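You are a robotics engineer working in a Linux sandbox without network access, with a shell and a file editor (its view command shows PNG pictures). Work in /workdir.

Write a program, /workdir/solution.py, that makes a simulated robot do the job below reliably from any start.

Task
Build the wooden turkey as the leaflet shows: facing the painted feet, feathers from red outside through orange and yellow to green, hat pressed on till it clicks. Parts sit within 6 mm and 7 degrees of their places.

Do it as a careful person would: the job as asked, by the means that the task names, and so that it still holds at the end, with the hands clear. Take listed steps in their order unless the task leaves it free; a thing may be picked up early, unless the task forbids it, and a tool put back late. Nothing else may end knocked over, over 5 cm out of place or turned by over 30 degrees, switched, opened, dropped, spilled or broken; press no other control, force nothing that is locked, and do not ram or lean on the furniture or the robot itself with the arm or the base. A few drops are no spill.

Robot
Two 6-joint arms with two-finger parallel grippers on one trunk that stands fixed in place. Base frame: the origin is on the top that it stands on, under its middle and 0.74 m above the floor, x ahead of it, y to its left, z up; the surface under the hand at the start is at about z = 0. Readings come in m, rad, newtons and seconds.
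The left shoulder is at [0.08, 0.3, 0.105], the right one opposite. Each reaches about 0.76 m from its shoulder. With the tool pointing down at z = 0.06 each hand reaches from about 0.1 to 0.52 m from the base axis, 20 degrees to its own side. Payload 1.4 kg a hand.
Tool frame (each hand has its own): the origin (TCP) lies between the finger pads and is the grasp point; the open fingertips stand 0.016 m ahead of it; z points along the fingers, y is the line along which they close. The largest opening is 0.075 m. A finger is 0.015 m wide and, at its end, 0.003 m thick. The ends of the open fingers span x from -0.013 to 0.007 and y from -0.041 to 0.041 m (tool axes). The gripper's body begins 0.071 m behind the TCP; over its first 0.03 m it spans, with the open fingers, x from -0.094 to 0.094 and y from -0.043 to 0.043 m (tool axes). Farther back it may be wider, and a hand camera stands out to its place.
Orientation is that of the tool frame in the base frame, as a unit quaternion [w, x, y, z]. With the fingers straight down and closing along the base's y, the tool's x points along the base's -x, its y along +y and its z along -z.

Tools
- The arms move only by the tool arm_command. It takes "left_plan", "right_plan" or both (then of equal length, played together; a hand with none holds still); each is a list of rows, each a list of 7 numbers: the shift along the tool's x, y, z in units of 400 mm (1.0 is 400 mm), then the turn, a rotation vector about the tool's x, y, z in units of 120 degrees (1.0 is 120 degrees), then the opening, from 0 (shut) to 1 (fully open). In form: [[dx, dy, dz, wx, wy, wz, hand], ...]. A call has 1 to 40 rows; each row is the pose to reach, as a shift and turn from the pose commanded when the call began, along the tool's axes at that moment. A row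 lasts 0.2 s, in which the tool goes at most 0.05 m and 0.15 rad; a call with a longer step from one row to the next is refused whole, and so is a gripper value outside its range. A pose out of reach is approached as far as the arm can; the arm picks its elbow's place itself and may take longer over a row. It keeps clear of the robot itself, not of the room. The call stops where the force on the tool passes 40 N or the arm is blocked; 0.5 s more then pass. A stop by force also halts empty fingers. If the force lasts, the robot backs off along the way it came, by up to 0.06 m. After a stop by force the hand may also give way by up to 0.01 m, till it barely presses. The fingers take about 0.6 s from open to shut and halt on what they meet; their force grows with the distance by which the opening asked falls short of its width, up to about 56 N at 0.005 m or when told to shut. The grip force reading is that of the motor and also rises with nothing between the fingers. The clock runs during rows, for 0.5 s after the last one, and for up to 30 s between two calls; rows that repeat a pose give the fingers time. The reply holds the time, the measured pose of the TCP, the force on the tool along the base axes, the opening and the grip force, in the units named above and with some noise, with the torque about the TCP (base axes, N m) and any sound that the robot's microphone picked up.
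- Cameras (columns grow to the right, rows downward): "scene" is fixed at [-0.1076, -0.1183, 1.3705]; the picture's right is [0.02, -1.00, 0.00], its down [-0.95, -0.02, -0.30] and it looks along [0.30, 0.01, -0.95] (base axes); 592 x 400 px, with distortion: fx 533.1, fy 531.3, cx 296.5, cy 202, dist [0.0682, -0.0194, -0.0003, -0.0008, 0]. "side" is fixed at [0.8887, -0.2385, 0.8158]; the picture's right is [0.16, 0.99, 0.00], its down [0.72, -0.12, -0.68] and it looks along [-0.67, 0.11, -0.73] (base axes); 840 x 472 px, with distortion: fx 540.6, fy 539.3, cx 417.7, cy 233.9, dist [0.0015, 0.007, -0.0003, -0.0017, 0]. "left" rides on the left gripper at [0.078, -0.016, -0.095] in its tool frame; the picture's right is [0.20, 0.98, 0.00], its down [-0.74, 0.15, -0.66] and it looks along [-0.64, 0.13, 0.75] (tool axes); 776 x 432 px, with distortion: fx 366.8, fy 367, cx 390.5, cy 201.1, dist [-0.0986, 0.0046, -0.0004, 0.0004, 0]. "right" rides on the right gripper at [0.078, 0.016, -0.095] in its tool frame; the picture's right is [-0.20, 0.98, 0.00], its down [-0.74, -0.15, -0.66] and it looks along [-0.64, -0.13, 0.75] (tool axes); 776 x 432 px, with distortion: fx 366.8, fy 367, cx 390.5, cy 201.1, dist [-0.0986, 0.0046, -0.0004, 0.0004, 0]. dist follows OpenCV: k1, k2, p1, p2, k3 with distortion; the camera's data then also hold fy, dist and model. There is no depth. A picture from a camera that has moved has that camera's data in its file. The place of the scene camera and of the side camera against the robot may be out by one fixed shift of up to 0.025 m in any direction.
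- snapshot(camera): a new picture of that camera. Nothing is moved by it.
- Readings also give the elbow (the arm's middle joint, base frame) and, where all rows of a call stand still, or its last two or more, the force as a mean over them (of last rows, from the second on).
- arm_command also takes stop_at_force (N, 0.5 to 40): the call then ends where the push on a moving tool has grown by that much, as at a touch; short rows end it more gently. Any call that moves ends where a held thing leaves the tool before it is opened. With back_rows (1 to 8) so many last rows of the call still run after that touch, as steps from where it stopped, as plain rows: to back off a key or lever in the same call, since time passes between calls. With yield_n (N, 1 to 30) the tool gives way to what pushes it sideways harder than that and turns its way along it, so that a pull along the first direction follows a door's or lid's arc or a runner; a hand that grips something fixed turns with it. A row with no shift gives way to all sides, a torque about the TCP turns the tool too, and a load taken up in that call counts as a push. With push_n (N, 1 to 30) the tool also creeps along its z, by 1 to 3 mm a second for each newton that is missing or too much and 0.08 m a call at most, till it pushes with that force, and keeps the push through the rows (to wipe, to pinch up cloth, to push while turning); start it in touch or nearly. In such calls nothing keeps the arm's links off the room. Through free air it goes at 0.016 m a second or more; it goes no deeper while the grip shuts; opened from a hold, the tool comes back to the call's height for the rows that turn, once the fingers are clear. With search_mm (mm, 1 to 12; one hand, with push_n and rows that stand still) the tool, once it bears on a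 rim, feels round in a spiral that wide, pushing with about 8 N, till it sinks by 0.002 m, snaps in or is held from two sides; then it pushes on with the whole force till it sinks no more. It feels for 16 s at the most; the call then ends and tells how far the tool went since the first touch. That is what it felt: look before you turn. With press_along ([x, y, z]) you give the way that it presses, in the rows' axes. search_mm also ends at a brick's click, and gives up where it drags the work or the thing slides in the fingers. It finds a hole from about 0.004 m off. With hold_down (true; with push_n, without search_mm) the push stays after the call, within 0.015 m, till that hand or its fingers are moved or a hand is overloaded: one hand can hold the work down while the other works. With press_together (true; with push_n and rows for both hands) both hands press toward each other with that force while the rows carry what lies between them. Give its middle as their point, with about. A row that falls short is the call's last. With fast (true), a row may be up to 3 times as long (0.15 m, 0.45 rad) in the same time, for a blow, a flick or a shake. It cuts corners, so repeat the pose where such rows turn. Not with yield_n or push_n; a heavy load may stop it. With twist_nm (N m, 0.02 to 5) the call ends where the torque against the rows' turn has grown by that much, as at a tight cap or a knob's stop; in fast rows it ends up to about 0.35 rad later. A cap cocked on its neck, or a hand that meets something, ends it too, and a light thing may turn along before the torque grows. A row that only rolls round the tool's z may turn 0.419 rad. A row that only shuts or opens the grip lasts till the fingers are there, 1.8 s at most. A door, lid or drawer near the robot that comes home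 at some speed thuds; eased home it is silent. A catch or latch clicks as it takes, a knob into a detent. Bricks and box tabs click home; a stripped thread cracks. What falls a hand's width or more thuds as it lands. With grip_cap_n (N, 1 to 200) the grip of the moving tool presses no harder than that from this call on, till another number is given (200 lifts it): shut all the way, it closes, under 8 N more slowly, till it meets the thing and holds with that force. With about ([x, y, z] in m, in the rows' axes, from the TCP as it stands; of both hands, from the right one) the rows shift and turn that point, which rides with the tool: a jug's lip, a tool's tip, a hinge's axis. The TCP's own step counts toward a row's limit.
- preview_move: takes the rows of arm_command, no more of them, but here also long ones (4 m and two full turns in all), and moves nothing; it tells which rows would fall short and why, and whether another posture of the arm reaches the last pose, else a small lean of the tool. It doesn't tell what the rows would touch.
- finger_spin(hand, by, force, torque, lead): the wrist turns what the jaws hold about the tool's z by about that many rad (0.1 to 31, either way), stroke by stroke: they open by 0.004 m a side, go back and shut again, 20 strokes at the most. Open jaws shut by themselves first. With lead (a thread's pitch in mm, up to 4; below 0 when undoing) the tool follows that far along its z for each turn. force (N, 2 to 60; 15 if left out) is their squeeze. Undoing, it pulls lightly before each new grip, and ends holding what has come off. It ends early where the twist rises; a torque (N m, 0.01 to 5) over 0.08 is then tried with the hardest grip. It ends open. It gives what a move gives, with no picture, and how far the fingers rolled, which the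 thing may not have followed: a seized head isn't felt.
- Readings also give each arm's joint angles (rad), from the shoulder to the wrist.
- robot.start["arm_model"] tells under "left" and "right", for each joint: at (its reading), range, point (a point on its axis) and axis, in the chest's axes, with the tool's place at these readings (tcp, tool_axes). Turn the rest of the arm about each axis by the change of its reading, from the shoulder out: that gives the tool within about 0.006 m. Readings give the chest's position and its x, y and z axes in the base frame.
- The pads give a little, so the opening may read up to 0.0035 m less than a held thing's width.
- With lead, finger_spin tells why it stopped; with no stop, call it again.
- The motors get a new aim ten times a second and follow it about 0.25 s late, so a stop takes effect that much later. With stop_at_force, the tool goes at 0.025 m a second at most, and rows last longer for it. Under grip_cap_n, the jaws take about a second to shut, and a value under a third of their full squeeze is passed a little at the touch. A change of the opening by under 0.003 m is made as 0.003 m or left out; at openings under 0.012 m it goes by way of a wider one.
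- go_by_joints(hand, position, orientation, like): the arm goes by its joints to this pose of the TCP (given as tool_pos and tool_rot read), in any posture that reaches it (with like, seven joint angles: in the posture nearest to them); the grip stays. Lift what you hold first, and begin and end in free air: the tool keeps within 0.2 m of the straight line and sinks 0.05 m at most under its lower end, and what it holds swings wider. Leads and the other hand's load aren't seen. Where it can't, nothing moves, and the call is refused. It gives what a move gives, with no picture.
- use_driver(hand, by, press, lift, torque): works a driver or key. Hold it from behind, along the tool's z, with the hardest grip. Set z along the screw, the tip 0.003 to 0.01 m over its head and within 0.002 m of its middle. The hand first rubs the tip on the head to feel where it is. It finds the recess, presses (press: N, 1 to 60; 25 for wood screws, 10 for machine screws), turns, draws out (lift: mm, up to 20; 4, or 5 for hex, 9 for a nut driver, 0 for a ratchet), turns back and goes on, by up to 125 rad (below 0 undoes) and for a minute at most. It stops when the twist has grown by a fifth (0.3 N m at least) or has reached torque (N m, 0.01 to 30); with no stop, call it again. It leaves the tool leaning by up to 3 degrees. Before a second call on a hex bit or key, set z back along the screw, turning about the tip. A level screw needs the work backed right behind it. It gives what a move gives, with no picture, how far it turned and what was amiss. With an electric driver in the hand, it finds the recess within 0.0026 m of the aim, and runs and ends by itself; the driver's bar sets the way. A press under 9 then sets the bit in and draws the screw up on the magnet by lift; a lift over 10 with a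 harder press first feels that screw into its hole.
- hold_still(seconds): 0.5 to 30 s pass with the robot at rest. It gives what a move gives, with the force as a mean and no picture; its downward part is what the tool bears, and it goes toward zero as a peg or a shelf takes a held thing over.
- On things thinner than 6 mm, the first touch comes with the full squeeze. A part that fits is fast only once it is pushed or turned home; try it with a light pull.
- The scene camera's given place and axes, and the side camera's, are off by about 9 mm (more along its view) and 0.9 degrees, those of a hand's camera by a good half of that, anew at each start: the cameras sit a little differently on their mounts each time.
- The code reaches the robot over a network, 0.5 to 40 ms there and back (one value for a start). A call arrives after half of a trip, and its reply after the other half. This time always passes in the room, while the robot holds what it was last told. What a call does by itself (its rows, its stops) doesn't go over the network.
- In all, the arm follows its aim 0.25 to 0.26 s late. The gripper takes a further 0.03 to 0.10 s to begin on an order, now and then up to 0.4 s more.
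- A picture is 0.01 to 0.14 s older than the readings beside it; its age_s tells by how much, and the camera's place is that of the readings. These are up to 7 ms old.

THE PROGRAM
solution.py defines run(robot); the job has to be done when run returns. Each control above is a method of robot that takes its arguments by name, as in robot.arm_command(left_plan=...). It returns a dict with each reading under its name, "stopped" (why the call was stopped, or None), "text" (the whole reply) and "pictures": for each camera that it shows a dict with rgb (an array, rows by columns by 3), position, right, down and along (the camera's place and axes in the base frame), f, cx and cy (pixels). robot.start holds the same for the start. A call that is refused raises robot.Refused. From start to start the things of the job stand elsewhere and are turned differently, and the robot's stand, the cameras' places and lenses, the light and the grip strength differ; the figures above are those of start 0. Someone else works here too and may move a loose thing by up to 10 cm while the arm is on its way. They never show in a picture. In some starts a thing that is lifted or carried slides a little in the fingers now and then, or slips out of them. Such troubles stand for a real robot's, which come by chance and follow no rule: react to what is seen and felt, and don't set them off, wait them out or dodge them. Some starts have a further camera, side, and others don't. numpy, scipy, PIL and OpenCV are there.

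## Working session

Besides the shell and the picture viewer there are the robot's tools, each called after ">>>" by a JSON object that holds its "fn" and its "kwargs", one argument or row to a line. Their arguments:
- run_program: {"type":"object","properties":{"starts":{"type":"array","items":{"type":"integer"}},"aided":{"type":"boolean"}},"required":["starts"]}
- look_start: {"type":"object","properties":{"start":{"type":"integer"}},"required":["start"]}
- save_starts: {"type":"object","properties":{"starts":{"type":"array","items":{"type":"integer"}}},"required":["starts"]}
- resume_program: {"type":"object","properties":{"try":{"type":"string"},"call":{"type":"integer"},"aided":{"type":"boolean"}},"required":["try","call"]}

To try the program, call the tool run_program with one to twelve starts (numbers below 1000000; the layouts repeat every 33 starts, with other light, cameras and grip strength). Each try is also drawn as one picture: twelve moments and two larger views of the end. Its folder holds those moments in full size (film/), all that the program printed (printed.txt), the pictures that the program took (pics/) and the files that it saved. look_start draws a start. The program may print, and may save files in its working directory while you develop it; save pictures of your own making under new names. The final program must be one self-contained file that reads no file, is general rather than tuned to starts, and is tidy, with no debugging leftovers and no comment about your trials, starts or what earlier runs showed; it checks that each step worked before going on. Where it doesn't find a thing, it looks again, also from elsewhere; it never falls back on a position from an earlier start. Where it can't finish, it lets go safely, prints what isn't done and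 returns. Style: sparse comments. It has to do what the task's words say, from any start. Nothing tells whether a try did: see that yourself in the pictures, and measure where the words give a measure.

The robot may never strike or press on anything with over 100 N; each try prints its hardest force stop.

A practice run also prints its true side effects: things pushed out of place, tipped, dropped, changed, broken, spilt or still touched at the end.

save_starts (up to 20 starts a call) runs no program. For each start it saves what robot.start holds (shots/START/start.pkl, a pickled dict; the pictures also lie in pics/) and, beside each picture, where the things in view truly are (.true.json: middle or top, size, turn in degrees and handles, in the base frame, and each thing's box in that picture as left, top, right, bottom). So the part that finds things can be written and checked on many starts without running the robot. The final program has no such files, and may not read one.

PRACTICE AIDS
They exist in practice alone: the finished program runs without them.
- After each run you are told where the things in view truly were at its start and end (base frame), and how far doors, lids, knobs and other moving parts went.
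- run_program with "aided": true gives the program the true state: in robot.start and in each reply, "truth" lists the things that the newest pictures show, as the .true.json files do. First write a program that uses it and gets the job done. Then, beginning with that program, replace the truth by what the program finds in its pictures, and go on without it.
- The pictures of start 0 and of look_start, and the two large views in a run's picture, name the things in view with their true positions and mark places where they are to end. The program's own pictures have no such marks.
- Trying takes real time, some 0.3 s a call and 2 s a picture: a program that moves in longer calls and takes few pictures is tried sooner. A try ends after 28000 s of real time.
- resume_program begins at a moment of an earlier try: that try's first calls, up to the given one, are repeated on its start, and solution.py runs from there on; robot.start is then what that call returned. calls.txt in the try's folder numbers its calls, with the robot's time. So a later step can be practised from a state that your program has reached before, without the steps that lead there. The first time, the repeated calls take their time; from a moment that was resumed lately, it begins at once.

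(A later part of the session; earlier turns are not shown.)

```bash
cd /workdir; ls; wc -l src/*; cat solution.py | head -40; cat dev/stub; cat dev/build; cat dev/S
```

```text
dev
fallback_043.py
log.txt
pics
runs
shots
solution.py
src
start0
      6 src/HEAD.txt
      0 src/__pycache__
    206 src/a_base.py
    167 src/b_shapes.py
    230 src/c_kit.py
    294 src/d_vision.py
    372 src/e_world.py
    203 src/f_find.py
    158 src/g_space.py
    328 src/h_plan.py
    255 src/i_pilot.py
     88 src/j_seek.py
    488 src/k_job.py
   2795 total
import os,sys; os.environ['OMP_NUM_THREADS']=os.environ['OPENBLAS_NUM_THREADS']='1'; sys.path.insert(0,'/workdir/dev')
from dbg import *
cv2.setNumThreads(1)
def run(robot): whole(robot)
#!/bin/bash
# stub "args"
cat > /workdir/solution.py <<EOF
import os,sys; os.environ['OMP_NUM_THREADS']=os.environ['OPENBLAS_NUM_THREADS']='1'; sys.path.insert(0,'/workdir/dev')
from dbg import *
cv2.setNumThreads(1)
def run(robot): whole(robot${1:+,$1})
EOF
#!/usr/bin/env python3
"""build [out]: concatenate src/*.py into one file"""
import glob,re,sys
out=sys.argv[1] if len(sys.argv)>1 else '/workdir/solution.py'
head=open('/workdir/src/HEAD.txt').read()
parts=[]
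for f in sorted(glob.glob('/workdir/src/[a-z]_*.py')):
    s=open(f).read()
    s=re.sub(r'^from [a-z]_\w+ import \*\n','',s,flags=re.M).strip('\n')
    parts.append(s)
text=head+parts[0]
for p in parts[1:]:
    text+='\n\n\n'+p
open(out,'w').write(text+'\n')
print(out,text.count('\n')+1,'lines')
#!/bin/bash
# summary of a batch
cd /workdir/runs; p=${1:-$(ls | tail -1 | cut -c1-3)}
for d in $p*; do echo "## $d $(grep '^time' $d/log.txt) ho $(grep -c '> hand_over' $d/log.txt) helper $(grep -c '> helper' $d/log.txt) short $(grep shortfall $d/log.txt | awk '{printf "%.0f ",$4}')"
grep -E "MISHAP|Traceback|Error|NOT DONE|REFUSED|DROPPING|RENAMED|SHIFT|FOUND|heard: t|missing \['" $d/log.txt | cut -c1-${W:-150} | head -${N:-12}; donewc: src/__pycache__: Is a directory
```

```bash
cd /workdir; diff -ru /tmp/src_045 src --exclude=__pycache__ | head -400
```

```text
diff -ru '--exclude=__pycache__' /tmp/src_045/e_world.py src/e_world.py
--- /tmp/src_045/e_world.py	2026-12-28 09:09:58.414947860 +0000
+++ src/e_world.py	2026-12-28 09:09:58.451051898 +0000
@@ -227,7 +227,8 @@
         self.arms = {hand: Arm(belief, hand) for hand in HANDS}
         self.things = [Thing(belief, name) for name in
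                        ("stand", "rack", "quiver", "leaflet", "tail", "body", "wing", "wing", "head", "hat", "green") + FEATHERS[:3] * 2]
-        self.boards, self.cameras, self.balance, self.failed_poses = self.things[:3], {}, {}, []
+        self.boards, self.cameras, self.balance = self.things[:3], {}, {}
+        self.failed_poses, self.phantoms, self.bumps = [], [], {hand: [] for hand in HANDS}
         self.take_readings(start)
         for name, picture in start["pictures"].items():
             self.balance[name] = np.array([0.05, 0.05, 4.8, 1]) * 0.1
diff -ru '--exclude=__pycache__' /tmp/src_045/f_find.py src/f_find.py
--- /tmp/src_045/f_find.py	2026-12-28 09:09:58.414771230 +0000
+++ src/f_find.py	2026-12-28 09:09:58.452015607 +0000
@@ -123,6 +123,8 @@
             out += self.on_tops(thing.kind, self.leanings(thing.kind) if leaning else thing.kind.rests)
         if thing.name == "quiver" and not self.thorough:
             out = [g for g in out if self.plumage(g[1]) > 0.15]
+        if self.view.name not in HANDS:
+            out = [g for g in out if all(np.linalg.norm(apply(g[1], thing.shape.middle) - place) > 0.04 for place in self.world.phantoms)]
         return [g for g in out if min(np.linalg.norm(g[1][:3, 3] - foot) for foot in FOOT.values()) < 0.68]
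 
     def plumage(self, T):
diff -ru '--exclude=__pycache__' /tmp/src_045/g_space.py src/g_space.py
--- /tmp/src_045/g_space.py	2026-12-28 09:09:58.414896050 +0000
+++ src/g_space.py	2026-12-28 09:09:58.452584787 +0000
@@ -40,7 +40,7 @@
         self.world, self.arm = world, world.arms[hand]
         self.other = other = world.arms[other_hand(hand)]
         self.things = [t for t in world.known() if t is not self.arm.held and t not in ignore and not (alone and t is other.held)]
-        sides = np.concatenate([apply(t.pose(), t.shape.corners)[:, 1] for t in world.known() if t.parent is None] + [[0.345, -0.8]])
+        sides = np.concatenate([apply(t.pose(), t.shape.corners)[:, 1] for t in world.known() if t.looks and not t.parent] + [[0.345, -0.8]])
         self.edges = sides.min() - 0.1, sides.max() + 0.08
         self.fixed = [(SLAB, np.eye(4), 0), (POLE, np.eye(4), 0.012), (FOOT_SHAPE, other.foot.local, 0.005),
                       (SLAB, frame(self.edges[0] * Y, Y, Z), 0), (SLAB, frame(self.edges[1] * Y, -Y, Z), 0),
diff -ru '--exclude=__pycache__' /tmp/src_045/i_pilot.py src/i_pilot.py
--- /tmp/src_045/i_pilot.py	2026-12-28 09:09:58.415170090 +0000
+++ src/i_pilot.py	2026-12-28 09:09:58.456063107 +0000
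@@ -14,6 +14,10 @@
     """No free path was found; nothing has been touched."""
 
 
+class Blocked(Mishap):
+    """The arm or the hand has run into something."""
+
+
 class Barred(Mishap):
     """The robot would not go through a pose."""
 
@@ -51,11 +55,20 @@
         self.world.take_readings(reply)
 
     def know_aim(self, hand):
-        """Rows count from the commanded pose, which stops and presses change: set it anew."""
+        """Rows count from the commanded pose, which a stop changes."""
         if self.aim[hand] is None:
-            self.aim[hand] = T = forward(hand, self.arms[hand].q)
+            self.relax(hand)
+
+    def relax(self, hand):
+        """Command the pose that the hand has, so that it stops pressing on whatever it touches."""
+        T = forward(hand, self.arms[hand].q)
+        try:
             self.took(self.robot.go_by_joints(hand=hand, position=T[:3, 3].tolist(),
                                               orientation=np.roll(Rotation.from_matrix(T[:3, :3]).as_quat(), 1).tolist()))
+        except self.robot.Refused:
+            if self.aim[hand] is not None:
+                return self.send(hand, self.paced(hand, between(inverse(hand, self.aim[hand])[0], self.arms[hand].q), 0.01))
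+        self.aim[hand] = T
 
     def send(self, hand, poses):
         """Command these poses, one a row. Raises Mishap where the robot cannot follow them or is stopped."""
@@ -69,8 +82,8 @@
             self.took(self.robot.arm_command(**rows))
             self.aim[hand], poses = poses[:count][-1], poses[count:]
             if self.reply["stopped"] or "out of reach" in self.reply["text"]:
-                self.aim[hand] = None
-                raise Mishap(f"the {hand} arm was stopped: {self.reply['stopped'] or 'out of reach'}")
+                self.aim[hand], why = None, self.reply["stopped"] or "out of reach"
+                raise (Blocked if re.search("blocked|force", why) else Mishap)(f"the {hand} arm was stopped: {why}")
             for arm in self.arms.values():
                 if arm.emptied():
                     raise Mishap(f"the {arm.held.name} has slipped out of the fingers")
@@ -113,28 +126,34 @@
             poses.append(poses[-1])
             self.aim[hand] = poses[-1]
         self.aim[hand] = begin
-        self.send(hand, poses)
-        clean = (run != 0) & (commands[-1] > Q_LOW + 0.004) & (commands[-1] < Q_HIGH - 0.004)
         if touching:
-            return
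-        if gap(arm.pose(), arm.frames(legs[-1][-1])[6])[0] > 0.026:
-            self.retrace(hand, [begin] + poses)
-            raise Mishap(f"the {hand} arm is held up")
+            return self.send(hand, poses)
+        try:
+            self.send(hand, poses)
+            if gap(arm.pose(), arm.frames(legs[-1][-1])[6])[0] > 0.026:
+                raise Blocked(f"the {hand} arm is held up")
+        except Blocked:
+            self.retrace(hand, commands)
+            raise
+        clean = (run != 0) & (commands[-1] > Q_LOW + 0.004) & (commands[-1] < Q_HIGH - 0.004)
         for j in np.flatnonzero(clean) if pace < 0.008 else ():
             self.lead[hand][int(run[j] > 0), j] += 0.3 * np.clip(expected[j] - arm.q[j], -0.012, 0.012)
 
-    def retrace(self, hand, poses):
-        """Go back along these commanded poses till the hand is well short of where it met something."""
-        reached = forward(hand, self.arms[hand].q)
-        distances = np.array([gap(T, reached)[0] for T in poses])
-        before = np.flatnonzero(distances[:distances.argmin()] > 0.05)
-        self.send(hand, poses[before[-1] if len(before) else 0:][::-1])
+    def retrace(self, hand, commands):
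+        """Note where the arm met something, and go back along these joint commands till it is well short of there."""
+        arm = self.arms[hand]
+        self.world.bumps[hand].append(arm.angles())
         for thing in self.world.known():
-            thing.misses += np.linalg.norm(thing.middle() - reached[:3, 3]) < 0.25 and not isinstance(thing.parent, Arm)
+            thing.misses += np.linalg.norm(thing.middle() - arm.pose()[:3, 3]) < 0.25 and not isinstance(thing.parent, Arm)
+        distances = sweep(commands - arm.q)
+        reached = distances.argmin()
+        clear = max(np.flatnonzero(distances[:reached] > 0.05), default=0)
+        self.relax(hand)
+        self.send(hand, self.paced(hand, np.vstack([between(arm.q, commands[reached]), commands[clear:reached][::-1]]), 0.02))
 
     def travel(self, hand, goal):
         """Go to true joint angles through free space."""
-        barred = []
+        barred = list(self.world.bumps[hand])
         for margin, growth in ((0.022, 0.12), (0.022, 0.06), (0.016, 0.06), (0.016, 0.03), (0.012, 0.015), (0.009, 0.005)):
             corners = Space(self.world, hand).path(goal, margin, growth, barred)
             try:
@@ -177,11 +196,6 @@
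         poses = self.paced(hand, np.linspace(inverse(hand, self.aim[hand])[0], goal, 6)[1:], 0.006)
         self.send(hand, poses + poses[-1:] * 2)
 
-    def relax(self, hand):
-        """Stop pressing on whatever the hand touches."""
-        self.aim[hand] = None
-        self.know_aim(hand)
-
     def set_fingers(self, hand, width):
         self.know_aim(hand)
         grip = float(np.clip(width / OPENING, 0, 1))
@@ -226,7 +240,8 @@
         C[:, :3, :3], C[:, :3, 3] = axes[0] @ np.swapaxes(axes[1], 1, 2), target - sight * distance[:, None]
         Q, room = arm.solve(C @ inv(world.cameras[hand].local))
         cost = distance / near + 0.7 * sweep(Q - arm.angles()) - (merit(sight) if merit else -sight[:, 2])
-        order = [k for k in np.argsort(cost) if room[k] > 0.1][:120]
+        usable = np.all([room > 0.1] + [sweep(Q - bump) > 0.2 for bump in world.bumps[hand]], 0)
+        order = [k for k in np.argsort(cost) if usable[k]][:120]
         if not order:
             return None
         space = Space(world, hand)
diff -ru '--exclude=__pycache__' /tmp/src_045/j_seek.py src/j_seek.py
--- /tmp/src_045/j_seek.py	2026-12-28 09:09:58.415429470 +0000
+++ src/j_seek.py	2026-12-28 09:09:58.457412797 +0000
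@@ -49,6 +49,7 @@
         for hand in HANDS:
             for target in sorted((t for t in world.boards if t.found), key=lambda t: np.linalg.norm(t.middle() - FOOT[hand]))[:2]:
                 self.look_at(target.middle(), [hand])
+        self.verify()
         for name in {COMES_IN.get(t.name, "stand") for t in world.things if not t.found}:
             self.hunt(lambda: all(t.found for t in world.things), world.named(name)[0].middle(), 5)
         self.surveyed = True
@@ -65,6 +66,15 @@
                 things = [t for t in things if not self.seen[t]]
         return things
 
+    def verify(self):
+        """Look closely at the loose parts that have only been glimpsed, and forget those that are not there."""
+        for thing in self.world.known():
+            if thing.kind.grasps and not thing.parent and not thing.looks:
+                place = thing.middle()
+                if self.confirm([thing]) or not thing.found:
+                    thing.found = False
+                    self.world.phantoms.append(place)
+
     def hunt(self, enough, near, views=None):
         """Search the table, from a point outward, until enough() holds."""
         self.overview()
@@ -72,6 +82,7 @@
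         edges = Space(self.world, "left").edges
         spots = [s for s in spots if edges[0] < s[1] < edges[1]]
         for spot in [near * [1, 1, 0] + 0.02 * Z] + sorted(spots, key=lambda s: np.linalg.norm(s - near))[:views]:
+            self.verify()
             if enough():
                 break
             self.look_at(spot)
diff -ru '--exclude=__pycache__' /tmp/src_045/k_job.py src/k_job.py
--- /tmp/src_045/k_job.py	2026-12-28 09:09:58.415604610 +0000
+++ src/k_job.py	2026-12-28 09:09:58.458037477 +0000
@@ -414,6 +414,7 @@
         if doubted or not all(t.found for t in self.world.things):
             self.overview()
             self.confirm(doubted)
+            self.verify()
 
     def doubted(self):
         return [t for t in self.world.known() if t.misses and not isinstance(t.parent, Arm)]
```

```bash
cd /workdir; cat src/j_seek.py; cat src/i_pilot.py
```

```text
from i_pilot import *

# ---------------------------------------------------------------- keeping track of things


class Seeker(Pilot):
    """Finds things, at the start and when they are no longer where they were."""

    def __init__(self, robot):
        super().__init__(robot)
        self.fixed_cameras = [name for name in self.world.cameras if name not in HANDS]
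        self.surveyed = False

    def scan(self, view):
        """Search a view for what is missing or not where it was."""
        self.world.sort_feathers()
        finder = Finder(self.world, view, self.surveyed)
        finder.find_missing()
        for thing in self.world.known():
            if self.seen[thing] is False and not isinstance(thing.parent, Arm) and not self.world.track_closely(view, thing):
                if not finder.find(thing, 0.75):
                    thing.found = thing.misses < 2
            elif thing.parent is None and thing.name != "stand" and (
                    thing.ill_fitting or thing.kind.grasps and self.seen[thing] and finder.taken(thing, thing.pose())):
                thing.ill_fitting = False
                finder.find(thing, 0.75)

    def overview(self):
        for hand in HANDS:
            self.park(hand)
        for camera in self.fixed_cameras:
            self.scan(self.look(camera))

    def look_at(self, point, hands=None, near=0.28, merit=None):
        """Search around a point with the first of these hands that can see it, else with the nearer one."""
        for hand in hands or sorted(HANDS, key=lambda h: bool(self.arms[h].held) + np.linalg.norm(point - FOOT[h])):
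            self.park(other_hand(hand))
            if self.visit(hand, self.viewpoint(hand, point, near, 1.6 * near, merit)):
                self.scan(self.look(hand))
                return True
        return False

    def survey(self):
        world = self.world
        for hand, arm in self.arms.items():
            raised = arm.angles() - 0.55 * np.eye(6)[1]
            self.follow(hand, [between(arm.angles(), raised), between(raised, PARKED)], 0.035)
        self.overview()
        for hand in HANDS:
            for target in sorted((t for t in world.boards if t.found), key=lambda t: np.linalg.norm(t.middle() - FOOT[hand]))[:2]:
                self.look_at(target.middle(), [hand])
        self.verify()
        for name in {COMES_IN.get(t.name, "stand") for t in world.things if not t.found}:
            self.hunt(lambda: all(t.found for t in world.things), world.named(name)[0].middle(), 5)
        self.surveyed = True

    def confirm(self, things, views=4, facing=0 * Z):
        """Look at things from changing sides, best along facing, until each has been seen or is given up as lost."""
        for attempt in range(views):
            things = [t for t in things if t.known()]
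            if not things:
                break
            side = unit(self.world.rng.normal(size=3) * [1, 1, 0] * (1 if attempt else 0.5) - Z)
            middle = np.mean([t.middle() for t in things], 0)
            if self.look_at(middle, near=0.22, merit=lambda sight: 2 * sight @ side + 3 * np.abs(sight @ facing)):
                things = [t for t in things if not self.seen[t]]
        return things

    def verify(self):
        """Look closely at the loose parts that have only been glimpsed, and forget those that are not there."""
        for thing in self.world.known():
            if thing.kind.grasps and not thing.parent and not thing.looks:
                place = thing.middle()
                if self.confirm([thing]) or not thing.found:
                    thing.found = False
                    self.world.phantoms.append(place)

    def hunt(self, enough, near, views=None):
        """Search the table, from a point outward, until enough() holds."""
        self.overview()
        spots = [np.array([x, y, 0.02]) for x in (0.12, 0.33, 0.52) for y in np.arange(-0.7, 0.71, 0.2)]
        edges = Space(self.world, "left").edges
        spots = [s for s in spots if edges[0] < s[1] < edges[1]]
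        for spot in [near * [1, 1, 0] + 0.02 * Z] + sorted(spots, key=lambda s: np.linalg.norm(s - near))[:views]:
            self.verify()
            if enough():
                break
            self.look_at(spot)
from h_plan import *

# ---------------------------------------------------------------- moving and looking

FRICTION = np.array([6.5, 3, 3, 12, 12, 10]) / 1000
FRICTION_PER_TORQUE = np.array([0, 2.1, 2.8, 4, 6, 0]) / 1000


class Mishap(Exception):
    """A step did not work and has to be planned anew."""


class NoWay(Mishap):
    """No free path was found; nothing has been touched."""


class Blocked(Mishap):
    """The arm or the hand has run into something."""


class Barred(Mishap):
    """The robot would not go through a pose."""

    def __init__(self, hand, T):
        super().__init__(f"the {hand} arm cannot follow the way planned")
        self.angles = inverse(hand, T)[0]


class Pilot:
    """Moves the arms and keeps the world up to date."""

    def __init__(self, robot):
        self.robot, self.world = robot, World(robot.start)
        self.arms, self.reply = self.world.arms, robot.start
        self.aim, self.seen, self.clicked = dict.fromkeys(HANDS), {}, False
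        self.grip = {hand: min(1.0, arm.width / OPENING) for hand, arm in self.arms.items()}
        self.lead = {hand: np.array([-FRICTION, FRICTION]) for hand in HANDS}

    def look(self, camera, only=None):
        view = self.world.view_of(camera, self.robot.snapshot(camera=camera)["pictures"][camera])
        self.seen = self.world.observe(view, only)
        return view

    def sees(self, thing, cameras):
        """True where one of the cameras sees the thing, False where it is missed, None where they cannot tell."""
        results = []
        for camera in cameras:
            self.look(camera)
            results.append(self.seen[thing])
        return any(results) or (False if False in results else None)

    def took(self, reply):
        self.reply = reply
        self.clicked |= bool(re.search(r"heard:.*(snap|click)", reply["text"]))
        self.world.take_readings(reply)

    def know_aim(self, hand):
        """Rows count from the commanded pose, which a stop changes."""
        if self.aim[hand] is None:
            self.relax(hand)

    def relax(self, hand):
        """Command the pose that the hand has, so that it stops pressing on whatever it touches."""
        T = forward(hand, self.arms[hand].q)
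        try:
            self.took(self.robot.go_by_joints(hand=hand, position=T[:3, 3].tolist(),
                                              orientation=np.roll(Rotation.from_matrix(T[:3, :3]).as_quat(), 1).tolist()))
        except self.robot.Refused:
            if self.aim[hand] is not None:
                return self.send(hand, self.paced(hand, between(inverse(hand, self.aim[hand])[0], self.arms[hand].q), 0.01))
        self.aim[hand] = T

    def send(self, hand, poses):
        """Command these poses, one a row. Raises Mishap where the robot cannot follow them or is stopped."""
        while len(poses):
            count = next((i for i, T in enumerate(poses[:40]) if gap(self.aim[hand], T)[1] > 2.8), 40)
            steps = np.array([unstep(inv(self.aim[hand]) @ T) for T in poses[:count]]) / ([0.4] * 3 + [rad(120)] * 3)
            rows = {hand + "_plan": [row + [self.grip[hand]] for row in steps.tolist()]}
            short = re.search(r"fall short: row (\d+)", self.robot.preview_move(**rows)["text"])
            if short:
                raise Barred(hand, poses[min(int(short[1]), count) - 1])
            self.took(self.robot.arm_command(**rows))
            self.aim[hand], poses = poses[:count][-1], poses[count:]
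            if self.reply["stopped"] or "out of reach" in self.reply["text"]:
                self.aim[hand], why = None, self.reply["stopped"] or "out of reach"
                raise (Blocked if re.search("blocked|force", why) else Mishap)(f"the {hand} arm was stopped: {why}")
            for arm in self.arms.values():
                if arm.emptied():
                    raise Mishap(f"the {arm.held.name} has slipped out of the fingers")

    def commands(self, hand, Q):
        """Joint commands for a run of true angles, ahead of them by each joint's friction and the load's pull."""
        arm = self.arms[hand]
        load = arm.held.kind.mass if arm.held else 0
        way, anchor, run, out = np.zeros(6), arm.angles(), np.zeros(6), []
        for q, following, frames in zip(Q, np.vstack([Q[1:], Q[-1:]]), link_frames(hand, Q)):
            change = np.where(np.abs(following - anchor) > 0.0015, following - anchor, 0)
            run = np.where(change * way < 0, change, run + change)
            way, anchor = np.sign(run), anchor + change
            lead = np.where(way == 0, self.lead[hand].mean(0), self.lead[hand][(way > 0).astype(int), range(6)])
            torque = gravity_torques(frames, load)
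            lead += way * FRICTION_PER_TORQUE * np.abs(torque)
            reading = q - arm.bend(torque) - arm.slack_after(way, torque)
            out.append(reading + lead - (torque - gravity_torques(frames)) / STIFFNESS)
        return np.clip(out, Q_LOW + 0.003, Q_HIGH - 0.003), reading, run

    def paced(self, hand, commands, pace):
        """Poses along a run of joint commands, at most pace apart."""
        poses = forward(hand, np.concatenate([np.linspace(a, b, 6)[1:] for a, b in zip(
            [inverse(hand, self.aim[hand])[0], *commands], commands)]))
        out, last = [], self.aim[hand]
        for T, following in zip(poses, poses[1:]):
            distance, angle = gap(last, following)
            if distance > pace or angle > min(0.14, 4.5 * pace):
                out.append(last := T)
        return out + [poses[-1]]

    def follow(self, hand, legs, pace, touching=False):
        """Go along runs of true joint angles, pausing between them. In free air, learn the friction from how far they trail."""
        self.know_aim(hand)
        arm, begin = self.arms[hand], self.aim[hand]
        commands, expected, run = self.commands(hand, np.concatenate(legs))
        poses = []
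        for leg in np.split(commands, np.cumsum([len(leg) for leg in legs])[:-1]):
            poses += self.paced(hand, leg, pace)
            poses.append(poses[-1])
            self.aim[hand] = poses[-1]
        self.aim[hand] = begin
        if touching:
            return self.send(hand, poses)
        try:
            self.send(hand, poses)
            if gap(arm.pose(), arm.frames(legs[-1][-1])[6])[0] > 0.026:
                raise Blocked(f"the {hand} arm is held up")
        except Blocked:
            self.retrace(hand, commands)
            raise
        clean = (run != 0) & (commands[-1] > Q_LOW + 0.004) & (commands[-1] < Q_HIGH - 0.004)
        for j in np.flatnonzero(clean) if pace < 0.008 else ():
            self.lead[hand][int(run[j] > 0), j] += 0.3 * np.clip(expected[j] - arm.q[j], -0.012, 0.012)

    def retrace(self, hand, commands):
        """Note where the arm met something, and go back along these joint commands till it is well short of there."""
        arm = self.arms[hand]
        self.world.bumps[hand].append(arm.angles())
        for thing in self.world.known():
            thing.misses += np.linalg.norm(thing.middle() - arm.pose()[:3, 3]) < 0.25 and not isinstance(thing.parent, Arm)
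        distances = sweep(commands - arm.q)
        reached = distances.argmin()
        clear = max(np.flatnonzero(distances[:reached] > 0.05), default=0)
        self.relax(hand)
        self.send(hand, self.paced(hand, np.vstack([between(arm.q, commands[reached]), commands[clear:reached][::-1]]), 0.02))

    def travel(self, hand, goal):
        """Go to true joint angles through free space."""
        barred = list(self.world.bumps[hand])
        for margin, growth in ((0.022, 0.12), (0.022, 0.06), (0.016, 0.06), (0.016, 0.03), (0.012, 0.015), (0.009, 0.005)):
            corners = Space(self.world, hand).path(goal, margin, growth, barred)
            try:
                if corners:
                    return self.follow(hand, [between(a, b, 0.008) for a, b in zip(corners, corners[1:])], 1.7 * margin)
            except Barred as refusal:
                barred.append(refusal.angles + self.arms[hand].errors[:6])
        raise NoWay(f"no free way for the {hand} arm")

    def visit(self, hand, goal):
        """Travel to a goal if there is one and a way to it."""
        try:
            if goal is not None:
                self.travel(hand, goal)
        except NoWay:
            return False
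        return goal is not None

    def angles_for(self, hand, T, allowance=0.04):
        q, room = self.arms[hand].solve(T)
        if np.min(room) < -allowance:
            raise Mishap(f"a pose is out of the {hand} arm's reach")
        return q

    def slide(self, hand, *goals, pace=0.01, touching=False, roughly=False):
        """Go through true poses in straight lines; roughly: as nearly as the joints allow."""
        poses = [self.arms[hand].pose()]
        for goal in goals:
            start = poses[-1]
            distance, angle = gap(start, goal)
            poses += [blend(start, goal, s) for s in np.linspace(0, 1, int(max(distance, 0.2 * angle) / 0.002) + 2)[1:]]
        self.follow(hand, [self.angles_for(hand, np.array(poses), 0.12 if roughly else 0.04)], pace, touching)

    def press(self, hand, line, force):
        """Push down the z axis of line, with each joint commanded ahead by just its share, so that nothing is levered aside."""
        arm = self.arms[hand]
        torques = joint_loads(arm.frames(), line[:3, 3], -force * line[:3, 2])
        goal = np.clip(arm.q + torques / STIFFNESS + self.lead[hand].mean(0), Q_LOW + 0.003, Q_HIGH - 0.003)
        self.know_aim(hand)
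        poses = self.paced(hand, np.linspace(inverse(hand, self.aim[hand])[0], goal, 6)[1:], 0.006)
        self.send(hand, poses + poses[-1:] * 2)

    def set_fingers(self, hand, width):
        self.know_aim(hand)
        grip = float(np.clip(width / OPENING, 0, 1))
        if abs(grip - self.grip[hand]) > 0.01:
            self.grip[hand] = grip
            self.send(hand, [self.aim[hand]] * 3)

    def ready_fingers(self, hand, width):
        """Set an empty hand's opening, first going clear if the fingers would come near anything."""
        if Space(self.world, hand).of_arm(self.arms[hand].angles()[None], width)[0] < 0.004:
            self.park(hand)
        self.set_fingers(hand, width)

    def park(self, hand, posture=PARKED):
        if sweep(self.arms[hand].angles() - posture) > 0.05:
            self.travel(hand, posture)

    def withdraw(self, hand):
        """Go to a waiting posture in which the gripper is well away from all things."""
        rests = Space(self.world, other_hand(hand)).rests
        things = [(SLAB, np.eye(4), 0)] + [(t.shape, t.pose(), 0) for t in self.world.known()]
        self.park(hand, rests[clearance(slackened(self.arms[hand].shapes(rests))[:8], things, 0.12).argmax()])

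    def make_way(self, hand, *poses):
        """Put the other arm out of the way of this one, as it stands and as it will stand at these poses."""
        space = Space(self.world, hand)
        apart = space.from_rests(np.array([space.arm.angles()] + [space.arm.solve(T)[0] for T in poses]), 0.07).min(1)
        self.park(space.other.hand, space.rests[np.argmax(apart - 0.01 * sweep(space.rests - space.other.angles()))])

    def viewpoint(self, hand, target, near, far, merit=None):
        """True joint angles from which the hand's camera sees a point, best by merit(sight lines), or None."""
        world, arm, rng, count = self.world, self.arms[hand], self.world.rng, 4000
        sight = unit(rng.normal(size=(count, 3)))
        sight[:, 2] = -np.abs(sight[:, 2])
        distance = rng.uniform(near, far, count)
        ray = unit(np.column_stack([rng.uniform(-0.35, 0.35, count), rng.uniform(-0.3, -0.12, count), np.ones(count)]))
        axes = []
        for z, y in ((sight, rng.normal(size=(count, 3))), (ray, Y)):
            x = unit(np.cross(y, z))
            axes.append(np.stack([x, np.cross(z, x), z], -1))
        C = np.tile(np.eye(4), (count, 1, 1))
        C[:, :3, :3], C[:, :3, 3] = axes[0] @ np.swapaxes(axes[1], 1, 2), target - sight * distance[:, None]
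        Q, room = arm.solve(C @ inv(world.cameras[hand].local))
        cost = distance / near + 0.7 * sweep(Q - arm.angles()) - (merit(sight) if merit else -sight[:, 2])
        usable = np.all([room > 0.1] + [sweep(Q - bump) > 0.2 for bump in world.bumps[hand]], 0)
        order = [k for k in np.argsort(cost) if usable[k]][:120]
        if not order:
            return None
        space = Space(world, hand)
        free = (space.at(Q[order]) > 0.022) & (space.from_other(Q[order], 0.07) > 0.06)
        solids = [(s, T) for s, T in world.scene(hand, C=np.eye(4)) if not any(s is own and np.allclose(T, U) for own, U in arm.shapes())]
        for k in np.array(order)[free]:
            to_camera = inv(C[k])
            P = apply(to_camera, target + np.vstack([np.eye(3), -np.eye(3)]) * 0.008)
            if (cast(P / P[:, 2:], [(s, to_camera @ T) for s, T in solids])[0] > P[:, 2] - 0.03).all():
                return Q[k]
        return None
```

```bash
cd /workdir; cat src/k_job.py
```

```text
from j_seek import *

# ---------------------------------------------------------------- the job

ASIDES = ((0, 0), (0, 0), (0, 1.2), (0, -1.2))
LEANS = ((0, 0), (0, 0), (1.5, 0), (-1.5, 0), (0, 2.5), (0, -2.5))
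GROUNDING = 0.0045
TRIES_PER_STEP = 10


def strayed(A, B, thing, mm, degrees):
    """Is the thing's pose B that far from A?"""
    middles = [apply(T, thing.shape.middle) for T in (A, B)]
    return np.linalg.norm(middles[0] - middles[1]) > mm / 1000 or gap(A, B)[1] > rad(degrees)


class Seating:
    """Steers a held part into its socket by sight."""

    def __init__(self, builder, step, hold):
        self.builder, self.world, self.step, self.hold, self.hand = builder, builder.world, step, hold, hold.hand
        self.arm = builder.arms[hold.hand]
        self.thing, self.eyes = self.arm.held, [hold.hand]
        self.expected = step.pose(), self.thing.local

    def tool(self, height, aside=(0, 0)):
        """The tool's pose that brings the tenon's tip to this height over the socket's mouth."""
        return self.step.pose() @ pose([*aside, height + self.thing.kind.depth]) @ self.hold.turn @ inv(self.thing.local)

    def tip(self):
        """Where the tenon's tip is, from the middle of the socket's mouth."""
        kind = self.thing.kind
        return apply(inv(self.step.pose()) @ self.thing.pose(), -Z * kind.tenon) + Z * (kind.tenon - kind.depth)

    def tip_doubt(self):
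        A = (inv(self.step.pose()) @ self.thing.pose())[:3, :3] @ adjoint(pose(Z * self.thing.kind.tenon))[:3]
        return A @ self.world.belief.doubt(self.step.owner, self.thing) @ A.T

    def watch(self):
        step, thing, (socket, in_hand) = self.step, self.thing, self.expected
        for eye in self.eyes:
            self.builder.look(eye)
        self.builder.way_out[self.hand] = None, self.tool(HOVER)
        if thing.misses or step.owner.misses or strayed(socket, step.pose(), thing, 15, 12) or strayed(in_hand, thing.local, thing, 8, 8):
            raise Mishap(f"the {thing.name} or its place has shifted")
        return self.tip()

    def call_helper(self):
        """Let the free hand's camera see the socket across the line of sight of the hand that holds the part."""
        T, helper = self.step.pose(), other_hand(self.hand)
        across = unit(np.cross(T[:3, 2], (T - self.world.cameras[self.hand].pose())[:3, 3]))
        goal = self.builder.viewpoint(helper, apply(T, 0.012 * Z), 0.17, 0.3, lambda sight: 4 * np.abs(sight @ across))
        if self.builder.visit(helper, goal):
            self.eyes.append(helper)

    def sinks(self, aside):
        """Lower the tenon, feeling round in small circles where it rests on the rim."""
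        for height in (-0.004, -0.008):
            for radius in (0, 0.0015, 0.003):
                angles = np.arange(9 if radius else 0) * math.pi / 4
                ring = [self.tool(height, aside + radius * np.array([math.cos(a), math.sin(a)])) for a in angles]
                self.builder.slide(self.hand, *ring, self.tool(height, aside), pace=0.0015 if radius else 0.0025, touching=True)
                if self.tip()[2] < height + 0.003:
                    break
            else:
                return False
        return True

    def enter(self):
        """Bring the tenon over the socket and into it; lift and aim anew where it meets the rim."""
        builder, hand, thing, home = self.builder, self.hand, self.thing, self.tool(-self.thing.kind.depth)
        builder.make_way(hand, self.tool(HOVER), home, shifted(home, self.hold.back))
        builder.travel(hand, builder.angles_for(hand, self.tool(HOVER)))
        self.watch()
        if thing.name == "wing" or np.trace(self.tip_doubt()[:2, :2]) > 0.001 ** 2:
            self.call_helper()
        asides = [np.array(aside) / 1000 for aside in ASIDES]
        for attempt in range(24):
            aside, allowed = asides[0], 0.001 + 0.00005 * attempt
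            builder.slide(hand, self.tool(0.011, aside), self.tool(0.0025, aside), pace=0.003)
            if np.abs(self.tip()[:2] - aside).max() > 1.6 * allowed or np.abs(self.watch()[:2] - aside).max() > allowed:
                continue
            if self.sinks(asides.pop(0)):
                return
            if not asides:
                break
            builder.slide(hand, shifted(self.arm.pose(), 0.011 * self.step.pose()[:3, 2]), pace=0.006)
            for shaken in [thing] + self.step.owner.chain():
                shaken.loosen(shaken.leeway() * (0.5 if shaken.parent else 0.1))
            self.watch()
            if len(self.eyes) == 1:
                self.call_helper()
        raise Mishap(f"the {thing.name} does not go in")

    def push_home(self):
        builder, depth = self.builder, self.thing.kind.depth
        if self.thing.name == "hat":
            return self.press_on()
        for extra in (0.001, 0.004, 0.008):
            builder.slide(self.hand, self.tool(-depth - extra), pace=0.004, touching=True)
            builder.relax(self.hand)
            offset = self.watch()
            if offset[2] < 0.0025 - depth:
                break
        if offset[2] > 0.005 - depth or np.abs(offset[:2]).max() > 0.004:
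            raise Mishap(f"the {self.thing.name} does not go home")

    def press_on(self):
        """Press the hat harder and harder till it clicks. From then on it is fast, whatever else has gone amiss."""
        builder = self.builder
        try:
            builder.slide(self.hand, self.tool(-self.thing.kind.depth - 0.001), pace=0.004, touching=True)
            for force in HAT_FORCES:
                if not builder.clicked:
                    builder.press(self.hand, self.step.pose(), force)
            builder.relax(self.hand)
            self.watch()
            if builder.clicked:
                self.straighten(self.step.owner)
        except Mishap:
            if not builder.clicked:
                raise
        if not builder.clicked:
            raise Mishap("the hat does not click")

    def straighten(self, head):
        """The head has play in its socket and stays leaning where it is left so."""
        upright = head.parent.pose() @ head.socket @ inv(head.pose()) @ self.tool(-self.thing.kind.depth)
        if np.linalg.norm((upright - self.arm.pose())[:2, 3]) > 0.002:
            self.builder.slide(self.hand, upright, pace=0.002, touching=True)


class Builder(Seeker):
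    def __init__(self, robot):
        super().__init__(robot)
        self.steps = build_steps(self.world)
        self.way_out = dict.fromkeys(HANDS)
        self.trying = []

    # ---- taking

    def back_out(self, hand, pace=0.01):
        """Leave a tight place by the way noted on going in."""
        if self.way_out[hand]:
            (opening, goal), self.way_out[hand] = self.way_out[hand], None
            if not self.arms[hand].held and opening:
                self.set_fingers(hand, opening)
            self.slide(hand, goal, pace=pace, roughly=True)

    def reach_for(self, thing, hold):
        """Go to a part and put the open fingers around it, by the cameras of the hands there."""
        hand, arm, planned, name = hold.hand, self.arms[hold.hand], thing.pose(), thing.name
        eyes = [other_hand(hand), hand] if isinstance(thing.parent, Arm) else [hand]
        self.ready_fingers(hand, hold.opening)
        self.travel(hand, self.angles_for(hand, shifted(hold.tool(planned), hold.back)))
        self.way_out[hand] = hold.opening, arm.pose()
        for share in (1, 0.35, 0, 0, 0):
            if share < 1:
                self.slide(hand, shifted(hold.tool(thing.pose()), hold.back * share), pace=0.01 if share else 0.006)
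            seen = self.sees(thing, eyes)
            self.world.sort_feathers()
            if seen is False or thing.name != name or strayed(planned, thing.pose(), thing, 15, 12 if name != "hat" else 90):
                raise Mishap(f"the {name} is not as it was thought to be")
            if gap(arm.pose(), hold.tool(thing.pose()))[0] < 0.0025:
                break

    def close_on(self, thing, hold):
        """Shut the fingers on a part and hang it on that hand."""
        hand, arm = hold.hand, self.arms[hold.hand]
        self.set_fingers(hand, 0)
        if abs(arm.width - hold.grasp.width + 0.0015) > 0.0035:
            thing.misses += 1
            raise Mishap(f"the fingers shut to {arm.width * 1000:.0f} mm on the {thing.name}")
        thing.rebase(arm, hold.turn)
        arm.held, arm.grasp = thing, hold.grasp
        A = adjoint(inv(thing.local))
        skewed = math.degrees(min(gap(hold.turn, t)[1] for t in thing.kind.turns))
        thing.loosen(A @ spread(np.array([0.4, 2.5, 0.4]) + skewed / 5, np.array([2.5, 0.8, 2.5]) + skewed / 3) @ A.T)
        self.centre_in_hand(arm)

    def centre_in_hand(self, arm):
        """A gripped part lies midway between the pads and square to them."""
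        thing, G = arm.held, arm.grasp.pose
        off = unstep(thing.local @ G)
        square = step(off * [1, 0, 1, 0, 1, 0]) @ inv(G)
        lean = 0.3 if abs(G[1, 1]) > 0.9 and thing.name != "hat" else 3.0
        A = adjoint(thing.local)
        H = A.T @ np.diag([0, 1 / 0.0002 ** 2, 0, 1 / rad(lean) ** 2, 0, 1 / rad(lean) ** 2]) @ A
        self.world.belief.update(arm, thing, square, H)

    def pick(self, thing, hold):
        hand, site = hold.hand, site_of(thing)
        self.trying = [(hand, hold.tool(site.pose))]
        self.make_way(hand, *(shifted(hold.tool(site.pose), away) for away in (0, hold.back, site.axis * site.rise)))
        self.reach_for(thing, hold)
        site, holder = site_of(thing), thing.parent
        if hold.grasp.shallow and not holder:
            self.slide(hand, shifted(hold.tool(site.pose), -GROUNDING * Z), pace=0.003, touching=True)
        self.close_on(thing, hold)
        self.way_out[hand] = None, shifted(self.arms[hand].pose(), site.axis * site.rise)
        if holder:
            self.draw_out(hand, site, holder)
        else:
            self.back_out(hand, 0.007)
        self.check_held(hand)

    def draw_out(self, hand, site, holder):
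        """Pull a part from its socket. A part that leans binds there and lifts the holder, which weighs the hand down."""
        arm = self.arms[hand]
        thing, pivot = arm.held, pose(-Z * arm.held.kind.tenon / 2)
        seat = (thing.pose() @ pivot)[:3, 3]
        for lean in LEANS:
            now = thing.pose() @ pivot
            upright = frame(now[:3, 3] + site.axis * (site.axis @ (seat - now[:3, 3])), site.axis, now[:3, 1])
            start = upright @ pose(R=rot(np.radians([*lean, 0]))) @ inv(pivot) @ inv(thing.local)
            out = shifted(start, site.axis * site.rise)
            self.slide(hand, start, out, pace=0.006, touching=True)
            if self.shortfall(hand, out, site.axis) > 0.005:
                self.slide(hand, shifted(out, site.axis * 0.008), pace=0.006, touching=True)
            if self.shortfall(hand, out, site.axis) < 0.005 and self.reply[hand + "_wrist_force"] @ site.axis > -4.5 - 10 * thing.kind.mass:
                self.way_out[hand] = None
                return
            for shaken in holder.chain():
                shaken.loosen(shaken.leeway())
        self.slide(hand, start, pace=0.006, touching=True)
        arm.held = None
        thing.rebase(holder)
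        self.way_out[hand] = arm.grasp.width + 0.01, arm.pose() @ pose(-STANDOFF * Z)
        raise Mishap(f"the {thing.name} sticks in the {holder.name}")

    def shortfall(self, hand, goal, axis):
        return (goal[:3, 3] - self.arms[hand].pose()[:3, 3]) @ axis

    def check_held(self, hand):
        thing = self.arms[hand].held
        if self.sees(thing, [hand]) is False:
            raise Mishap(f"the {thing.name} does not sit in the fingers as it should")

    def nudge(self, thing):
        """Push a loose part that cannot be gripped as it lies."""
        push, planned = shove(self.world, thing), thing.pose()
        if push is None:
            return
        hand, start, way, end = push
        self.ready_fingers(hand, 0)
        self.make_way(hand, start, shifted(start, way))
        self.travel(hand, self.angles_for(hand, shifted(start, POKE_HEIGHT * Z)))
        if self.sees(thing, [hand]) is False or strayed(planned, thing.pose(), thing, 10, 10):
            return
        start = shifted(start, thing.middle() - apply(planned, thing.shape.middle) - 0.002 * Z)
        self.way_out[hand] = None, shifted(start, way + POKE_HEIGHT * Z)
        thing.mislay(end)
        self.slide(hand, shifted(start, 0.02 * Z), start, pace=0.005, touching=True)
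        self.slide(hand, shifted(start, way + 0.016 * unit(way)), pace=0.005, touching=True)
        self.back_out(hand)
        self.look_at(thing.middle(), near=0.22)

    def hand_over(self, thing, meeting):
        giver, taker = self.arms[meeting.giver.hand], meeting.taker
        self.make_way(giver.hand, meeting.site @ inv(thing.local))
        self.travel(giver.hand, self.angles_for(giver.hand, meeting.site @ inv(thing.local)))
        taker.back = -STANDOFF * taker.tool(thing.pose())[:3, 2]
        self.reach_for(thing, taker)
        self.close_on(thing, taker)
        giver.held, self.way_out[taker.hand] = None, None
        self.way_out[giver.hand] = giver.grasp.width + HANDOVER_GAPE, giver.pose() @ pose(-STANDOFF * Z)
        self.back_out(giver.hand)
        self.check_held(taker.hand)

    # ---- setting in

    def seat(self, step, hold):
        seating = Seating(self, step, hold)
        self.trying = [(hold.hand, seating.tool(-step.kind.depth))]
        seating.enter()
        seating.push_home()
        self.let_go(step, seating.thing, hold)

    def set_right(self, step):
        """Look afresh at a part that seems not to be home; if it is not, grip it again and push it in."""
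        thing = step.part()
        for _ in range(2):
            if self.done(step) or not step.part():
                return
            thing.stand_in(step.owner, thing.socket)
            thing.loosen(spread(np.array([0, 0, 4]), 0))
            self.confirm([thing], facing=thing.pose()[:3, 1])
        if self.done(step) or not step.part():
            return
        site = Site(thing, thing.pose(), step.pose(), True)
        hold = min((h for hand in HANDS for h in holds(self.world, site, hand, thing.kind.grasps)), key=lambda h: h.cost, default=None)
        if hold is None:
            raise Mishap(f"the {thing.name} is not home and cannot be gripped")
        self.trying = [(hold.hand, hold.tool(site.pose))]
        self.make_way(hold.hand, hold.tool(site.pose), shifted(hold.tool(site.pose), hold.back))
        self.reach_for(thing, hold)
        self.close_on(thing, hold)
        hold.turn = step.nearest_turn(thing)
        try:
            Seating(self, step, hold).push_home()
        finally:
            self.let_go(step, thing, hold)

    def let_go(self, step, thing, hold):
        hand, arm = hold.hand, self.arms[hold.hand]
        arm.held = None
        thing.rebase(step.owner, inv(hold.turn))
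        thing.stand_in(step.owner, step.socket)
        thing.loosen(spread(np.array([0, 0, 2]), 0))
        self.way_out[hand] = hold.opening, shifted(arm.pose(), hold.back)
        self.set_fingers(hand, hold.opening)
        self.make_way(hand, self.way_out[hand][1])
        self.back_out(hand, 0.007)
        if not self.sees(thing, [hand]):
            self.confirm([thing])

    def set_down(self, arm):
        """Lay what the hand holds on a free spot of the table, as nearly at rest as the hand can."""
        thing, rng, count = arm.held, self.world.rng, 1500
        choice, tilt = rng.integers(0, len(thing.kind.rests), count), rng.uniform(0, 1.5, count) * rng.integers(0, 2, count)
        poses = np.array([shifted(lying(thing.shape, rot(Z * rng.uniform(0, 7)) @ rot(X * a) @ rot(Z * rng.uniform(0, 7)) @ thing.kind.rests[k][:3, :3]),
                                  [*FOOT[arm.hand][:2] + rng.uniform([0.15, -0.25], [0.42, 0.25]), 0.002]) for k, a in zip(choice, tilt)])
        reached = np.flatnonzero(arm.solve(poses @ inv(thing.local))[1] > 0.25)
        space, actual = Space(self.world, arm.hand, alone=True), Grasp(inv(thing.local), arm.grasp.width, 0)
        for k in reached[np.argsort((tilt + 0.3 * choice)[reached])]:
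            if clearance([(thing.shape, poses[k:k + 1], 0)], space.obstacles()[1:], 0.04)[0] < 0.04:
                continue
            for hold in holds(self.world, Site(thing, poses[k]), arm.hand, [actual]):
                if np.allclose(hold.turn, np.eye(4)):
                    self.make_way(arm.hand, hold.tool(poses[k]))
                    self.travel(arm.hand, self.angles_for(arm.hand, shifted(hold.tool(poses[k]), 0.03 * Z)))
                    self.slide(arm.hand, shifted(hold.tool(poses[k]), -0.003 * Z), pace=0.005, touching=True)
                    self.lose(arm)
                    self.way_out[arm.hand] = hold.opening, shifted(arm.pose(), hold.back)
                    self.back_out(arm.hand)
                    self.look_at(poses[k, :3, 3])
                    return
        raise Mishap(f"there is no place to put the {thing.name} down")

    # ---- the steps

    def lose(self, arm):
        thing, arm.held = arm.held, None
        thing.mislay(thing.pose())

    def holder(self):
        return next((arm for arm in self.arms.values() if arm.held), None)

    def spares(self, step):
        self.world.sort_feathers()
        placed = [s.part() for s in self.steps]
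        return [t for t in self.world.named(step.name) if t.known() and t not in placed]

    def fetch(self, step):
        """Find a part for the step and pick it up."""
        if not step.owner.known():
            self.hunt(step.owner.known, step.owner.middle())
        if not self.spares(step):
            lost = [t for t in self.world.named(step.name) if not t.known()]
            self.hunt(lambda: self.spares(step) or step.part(), (lost or [step.owner])[0].middle())
        for _ in range(4):
            self.confirm([t for t in self.spares(step) if not t.parent and t.looks < 2 or t.name == "head" and not t.face_votes], 1)
        if step.part():
            return
        if not step.owner.known() or not self.spares(step):
            step.failures += 3
            raise Mishap(f"the {step.name if step.owner.known() else step.owner.name} is not found")
        plan = step.route_from_rest(self.spares(step))
        if plan is None:
            self.confirm(self.spares(step) + [step.owner])
            for thing in [t for t in self.spares(step) if not t.parent and step.failures][:1]:
                self.nudge(thing)
            raise Mishap(f"no way is found to set in the {step.name}")
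        self.pick(plan.thing, plan.first)

    def carry_out(self, step):
        if self.holder() and (self.holder().held.name != step.name or step.part()):
            self.look_at(step.pose()[:3, 3], near=0.22)
            if self.done(step):
                return
            self.set_down(self.holder())
        if not self.holder() and not step.part():
            self.fetch(step)
        if self.holder() and not step.owner.known():
            self.hunt(step.owner.known, step.owner.middle())
        for _ in range(5):
            arm = self.holder()
            plan = arm and step.owner.known() and step.route_from_hand(arm)
            if not plan:
                break
            if plan.meetings:
                self.hand_over(arm.held, plan.meetings[0])
            else:
                self.seat(step, plan.last)
        if self.holder():
            self.set_down(self.holder())
        self.set_right(step)
        if not self.done(step):
            raise Mishap(f"the {step.name} is not in its place")

    def recover(self, trouble):
        """Get the hands out of tight places and see how things stand."""
        for arm in self.arms.values():
            if arm.emptied():
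                self.lose(arm)
        for arm in sorted(self.arms.values(), key=lambda a: bool(a.held)):
            self.back_out(arm.hand)
        if self.holder() and not isinstance(trouble, (NoWay, Barred)):
            self.measure_in_hand(self.holder())
        if self.doubted():
            for hand in HANDS:
                self.scan(self.look(hand))
        doubted = self.doubted()
        if doubted or not all(t.found for t in self.world.things):
            self.overview()
            self.confirm(doubted)
            self.verify()

    def doubted(self):
        return [t for t in self.world.known() if t.misses and not isinstance(t.parent, Arm)]

    def measure_in_hand(self, arm):
        """Show a part that may have slid in the fingers to the other hand's camera; put it down if it is not found."""
        thing, helper = arm.held, other_hand(arm.hand)
        self.park(arm.hand)
        self.visit(helper, self.viewpoint(helper, thing.middle(), 0.16, 0.3, lambda sight: 4 * np.abs(sight @ arm.pose()[:3, 1])))
        for size in (1, 4, 10):
            thing.loosen(size * thing.leeway())
            across, along = self.sees(thing, [helper]), self.sees(thing, [arm.hand])
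            if across or across is None and along is not False:
                return
        self.set_down(arm)

    def done(self, step):
        thing = step.part()
        return bool(thing) and (self.clicked if step.name == "hat" else thing.standout() < 0.004)

    def open_steps(self):
        return [s for s in self.steps if not self.done(s)]

    def build(self):
        """Work through the leaflet until a last look finds every part in its place."""
        step, upset = self.steps[0], None
        for _ in range(150):
            try:
                if upset:
                    self.recover(upset)
                upset = None
                if not self.open_steps():
                    self.confirm([s.part() for s in self.steps], 5)
                if not self.open_steps() or step.failures > TRIES_PER_STEP:
                    return
                step = self.open_steps()[0]
                self.carry_out(step)
            except Exception as trouble:
                print(f"{step.name}: {trouble}")
                self.world.failed_poses += self.trying * (4 if isinstance(trouble, Barred) else 1)
                step.failures, upset, self.trying = step.failures + 1, trouble, []
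                if step.failures > 2 * TRIES_PER_STEP:
                    return

    def finish(self):
        """Empty the hands, take them clear and tell what is not done."""
        for _ in range(3):
            try:
                for hand in HANDS:
                    self.back_out(hand)
                if self.holder():
                    self.set_down(self.holder())
                for hand in HANDS:
                    self.park(hand)
                for hand in HANDS:
                    self.withdraw(hand)
                break
            except Exception as trouble:
                print(f"clearing the hands: {trouble}")
        undone = [s.name for s in self.open_steps()]
        print("Not done: " + ", ".join(undone) if undone else "The turkey is built.")


def run(robot):
    builder = Builder(robot)
    try:
        builder.survey()
    except Exception as trouble:
        print(f"looking round: {trouble}")
    builder.build()
    builder.finish()
```

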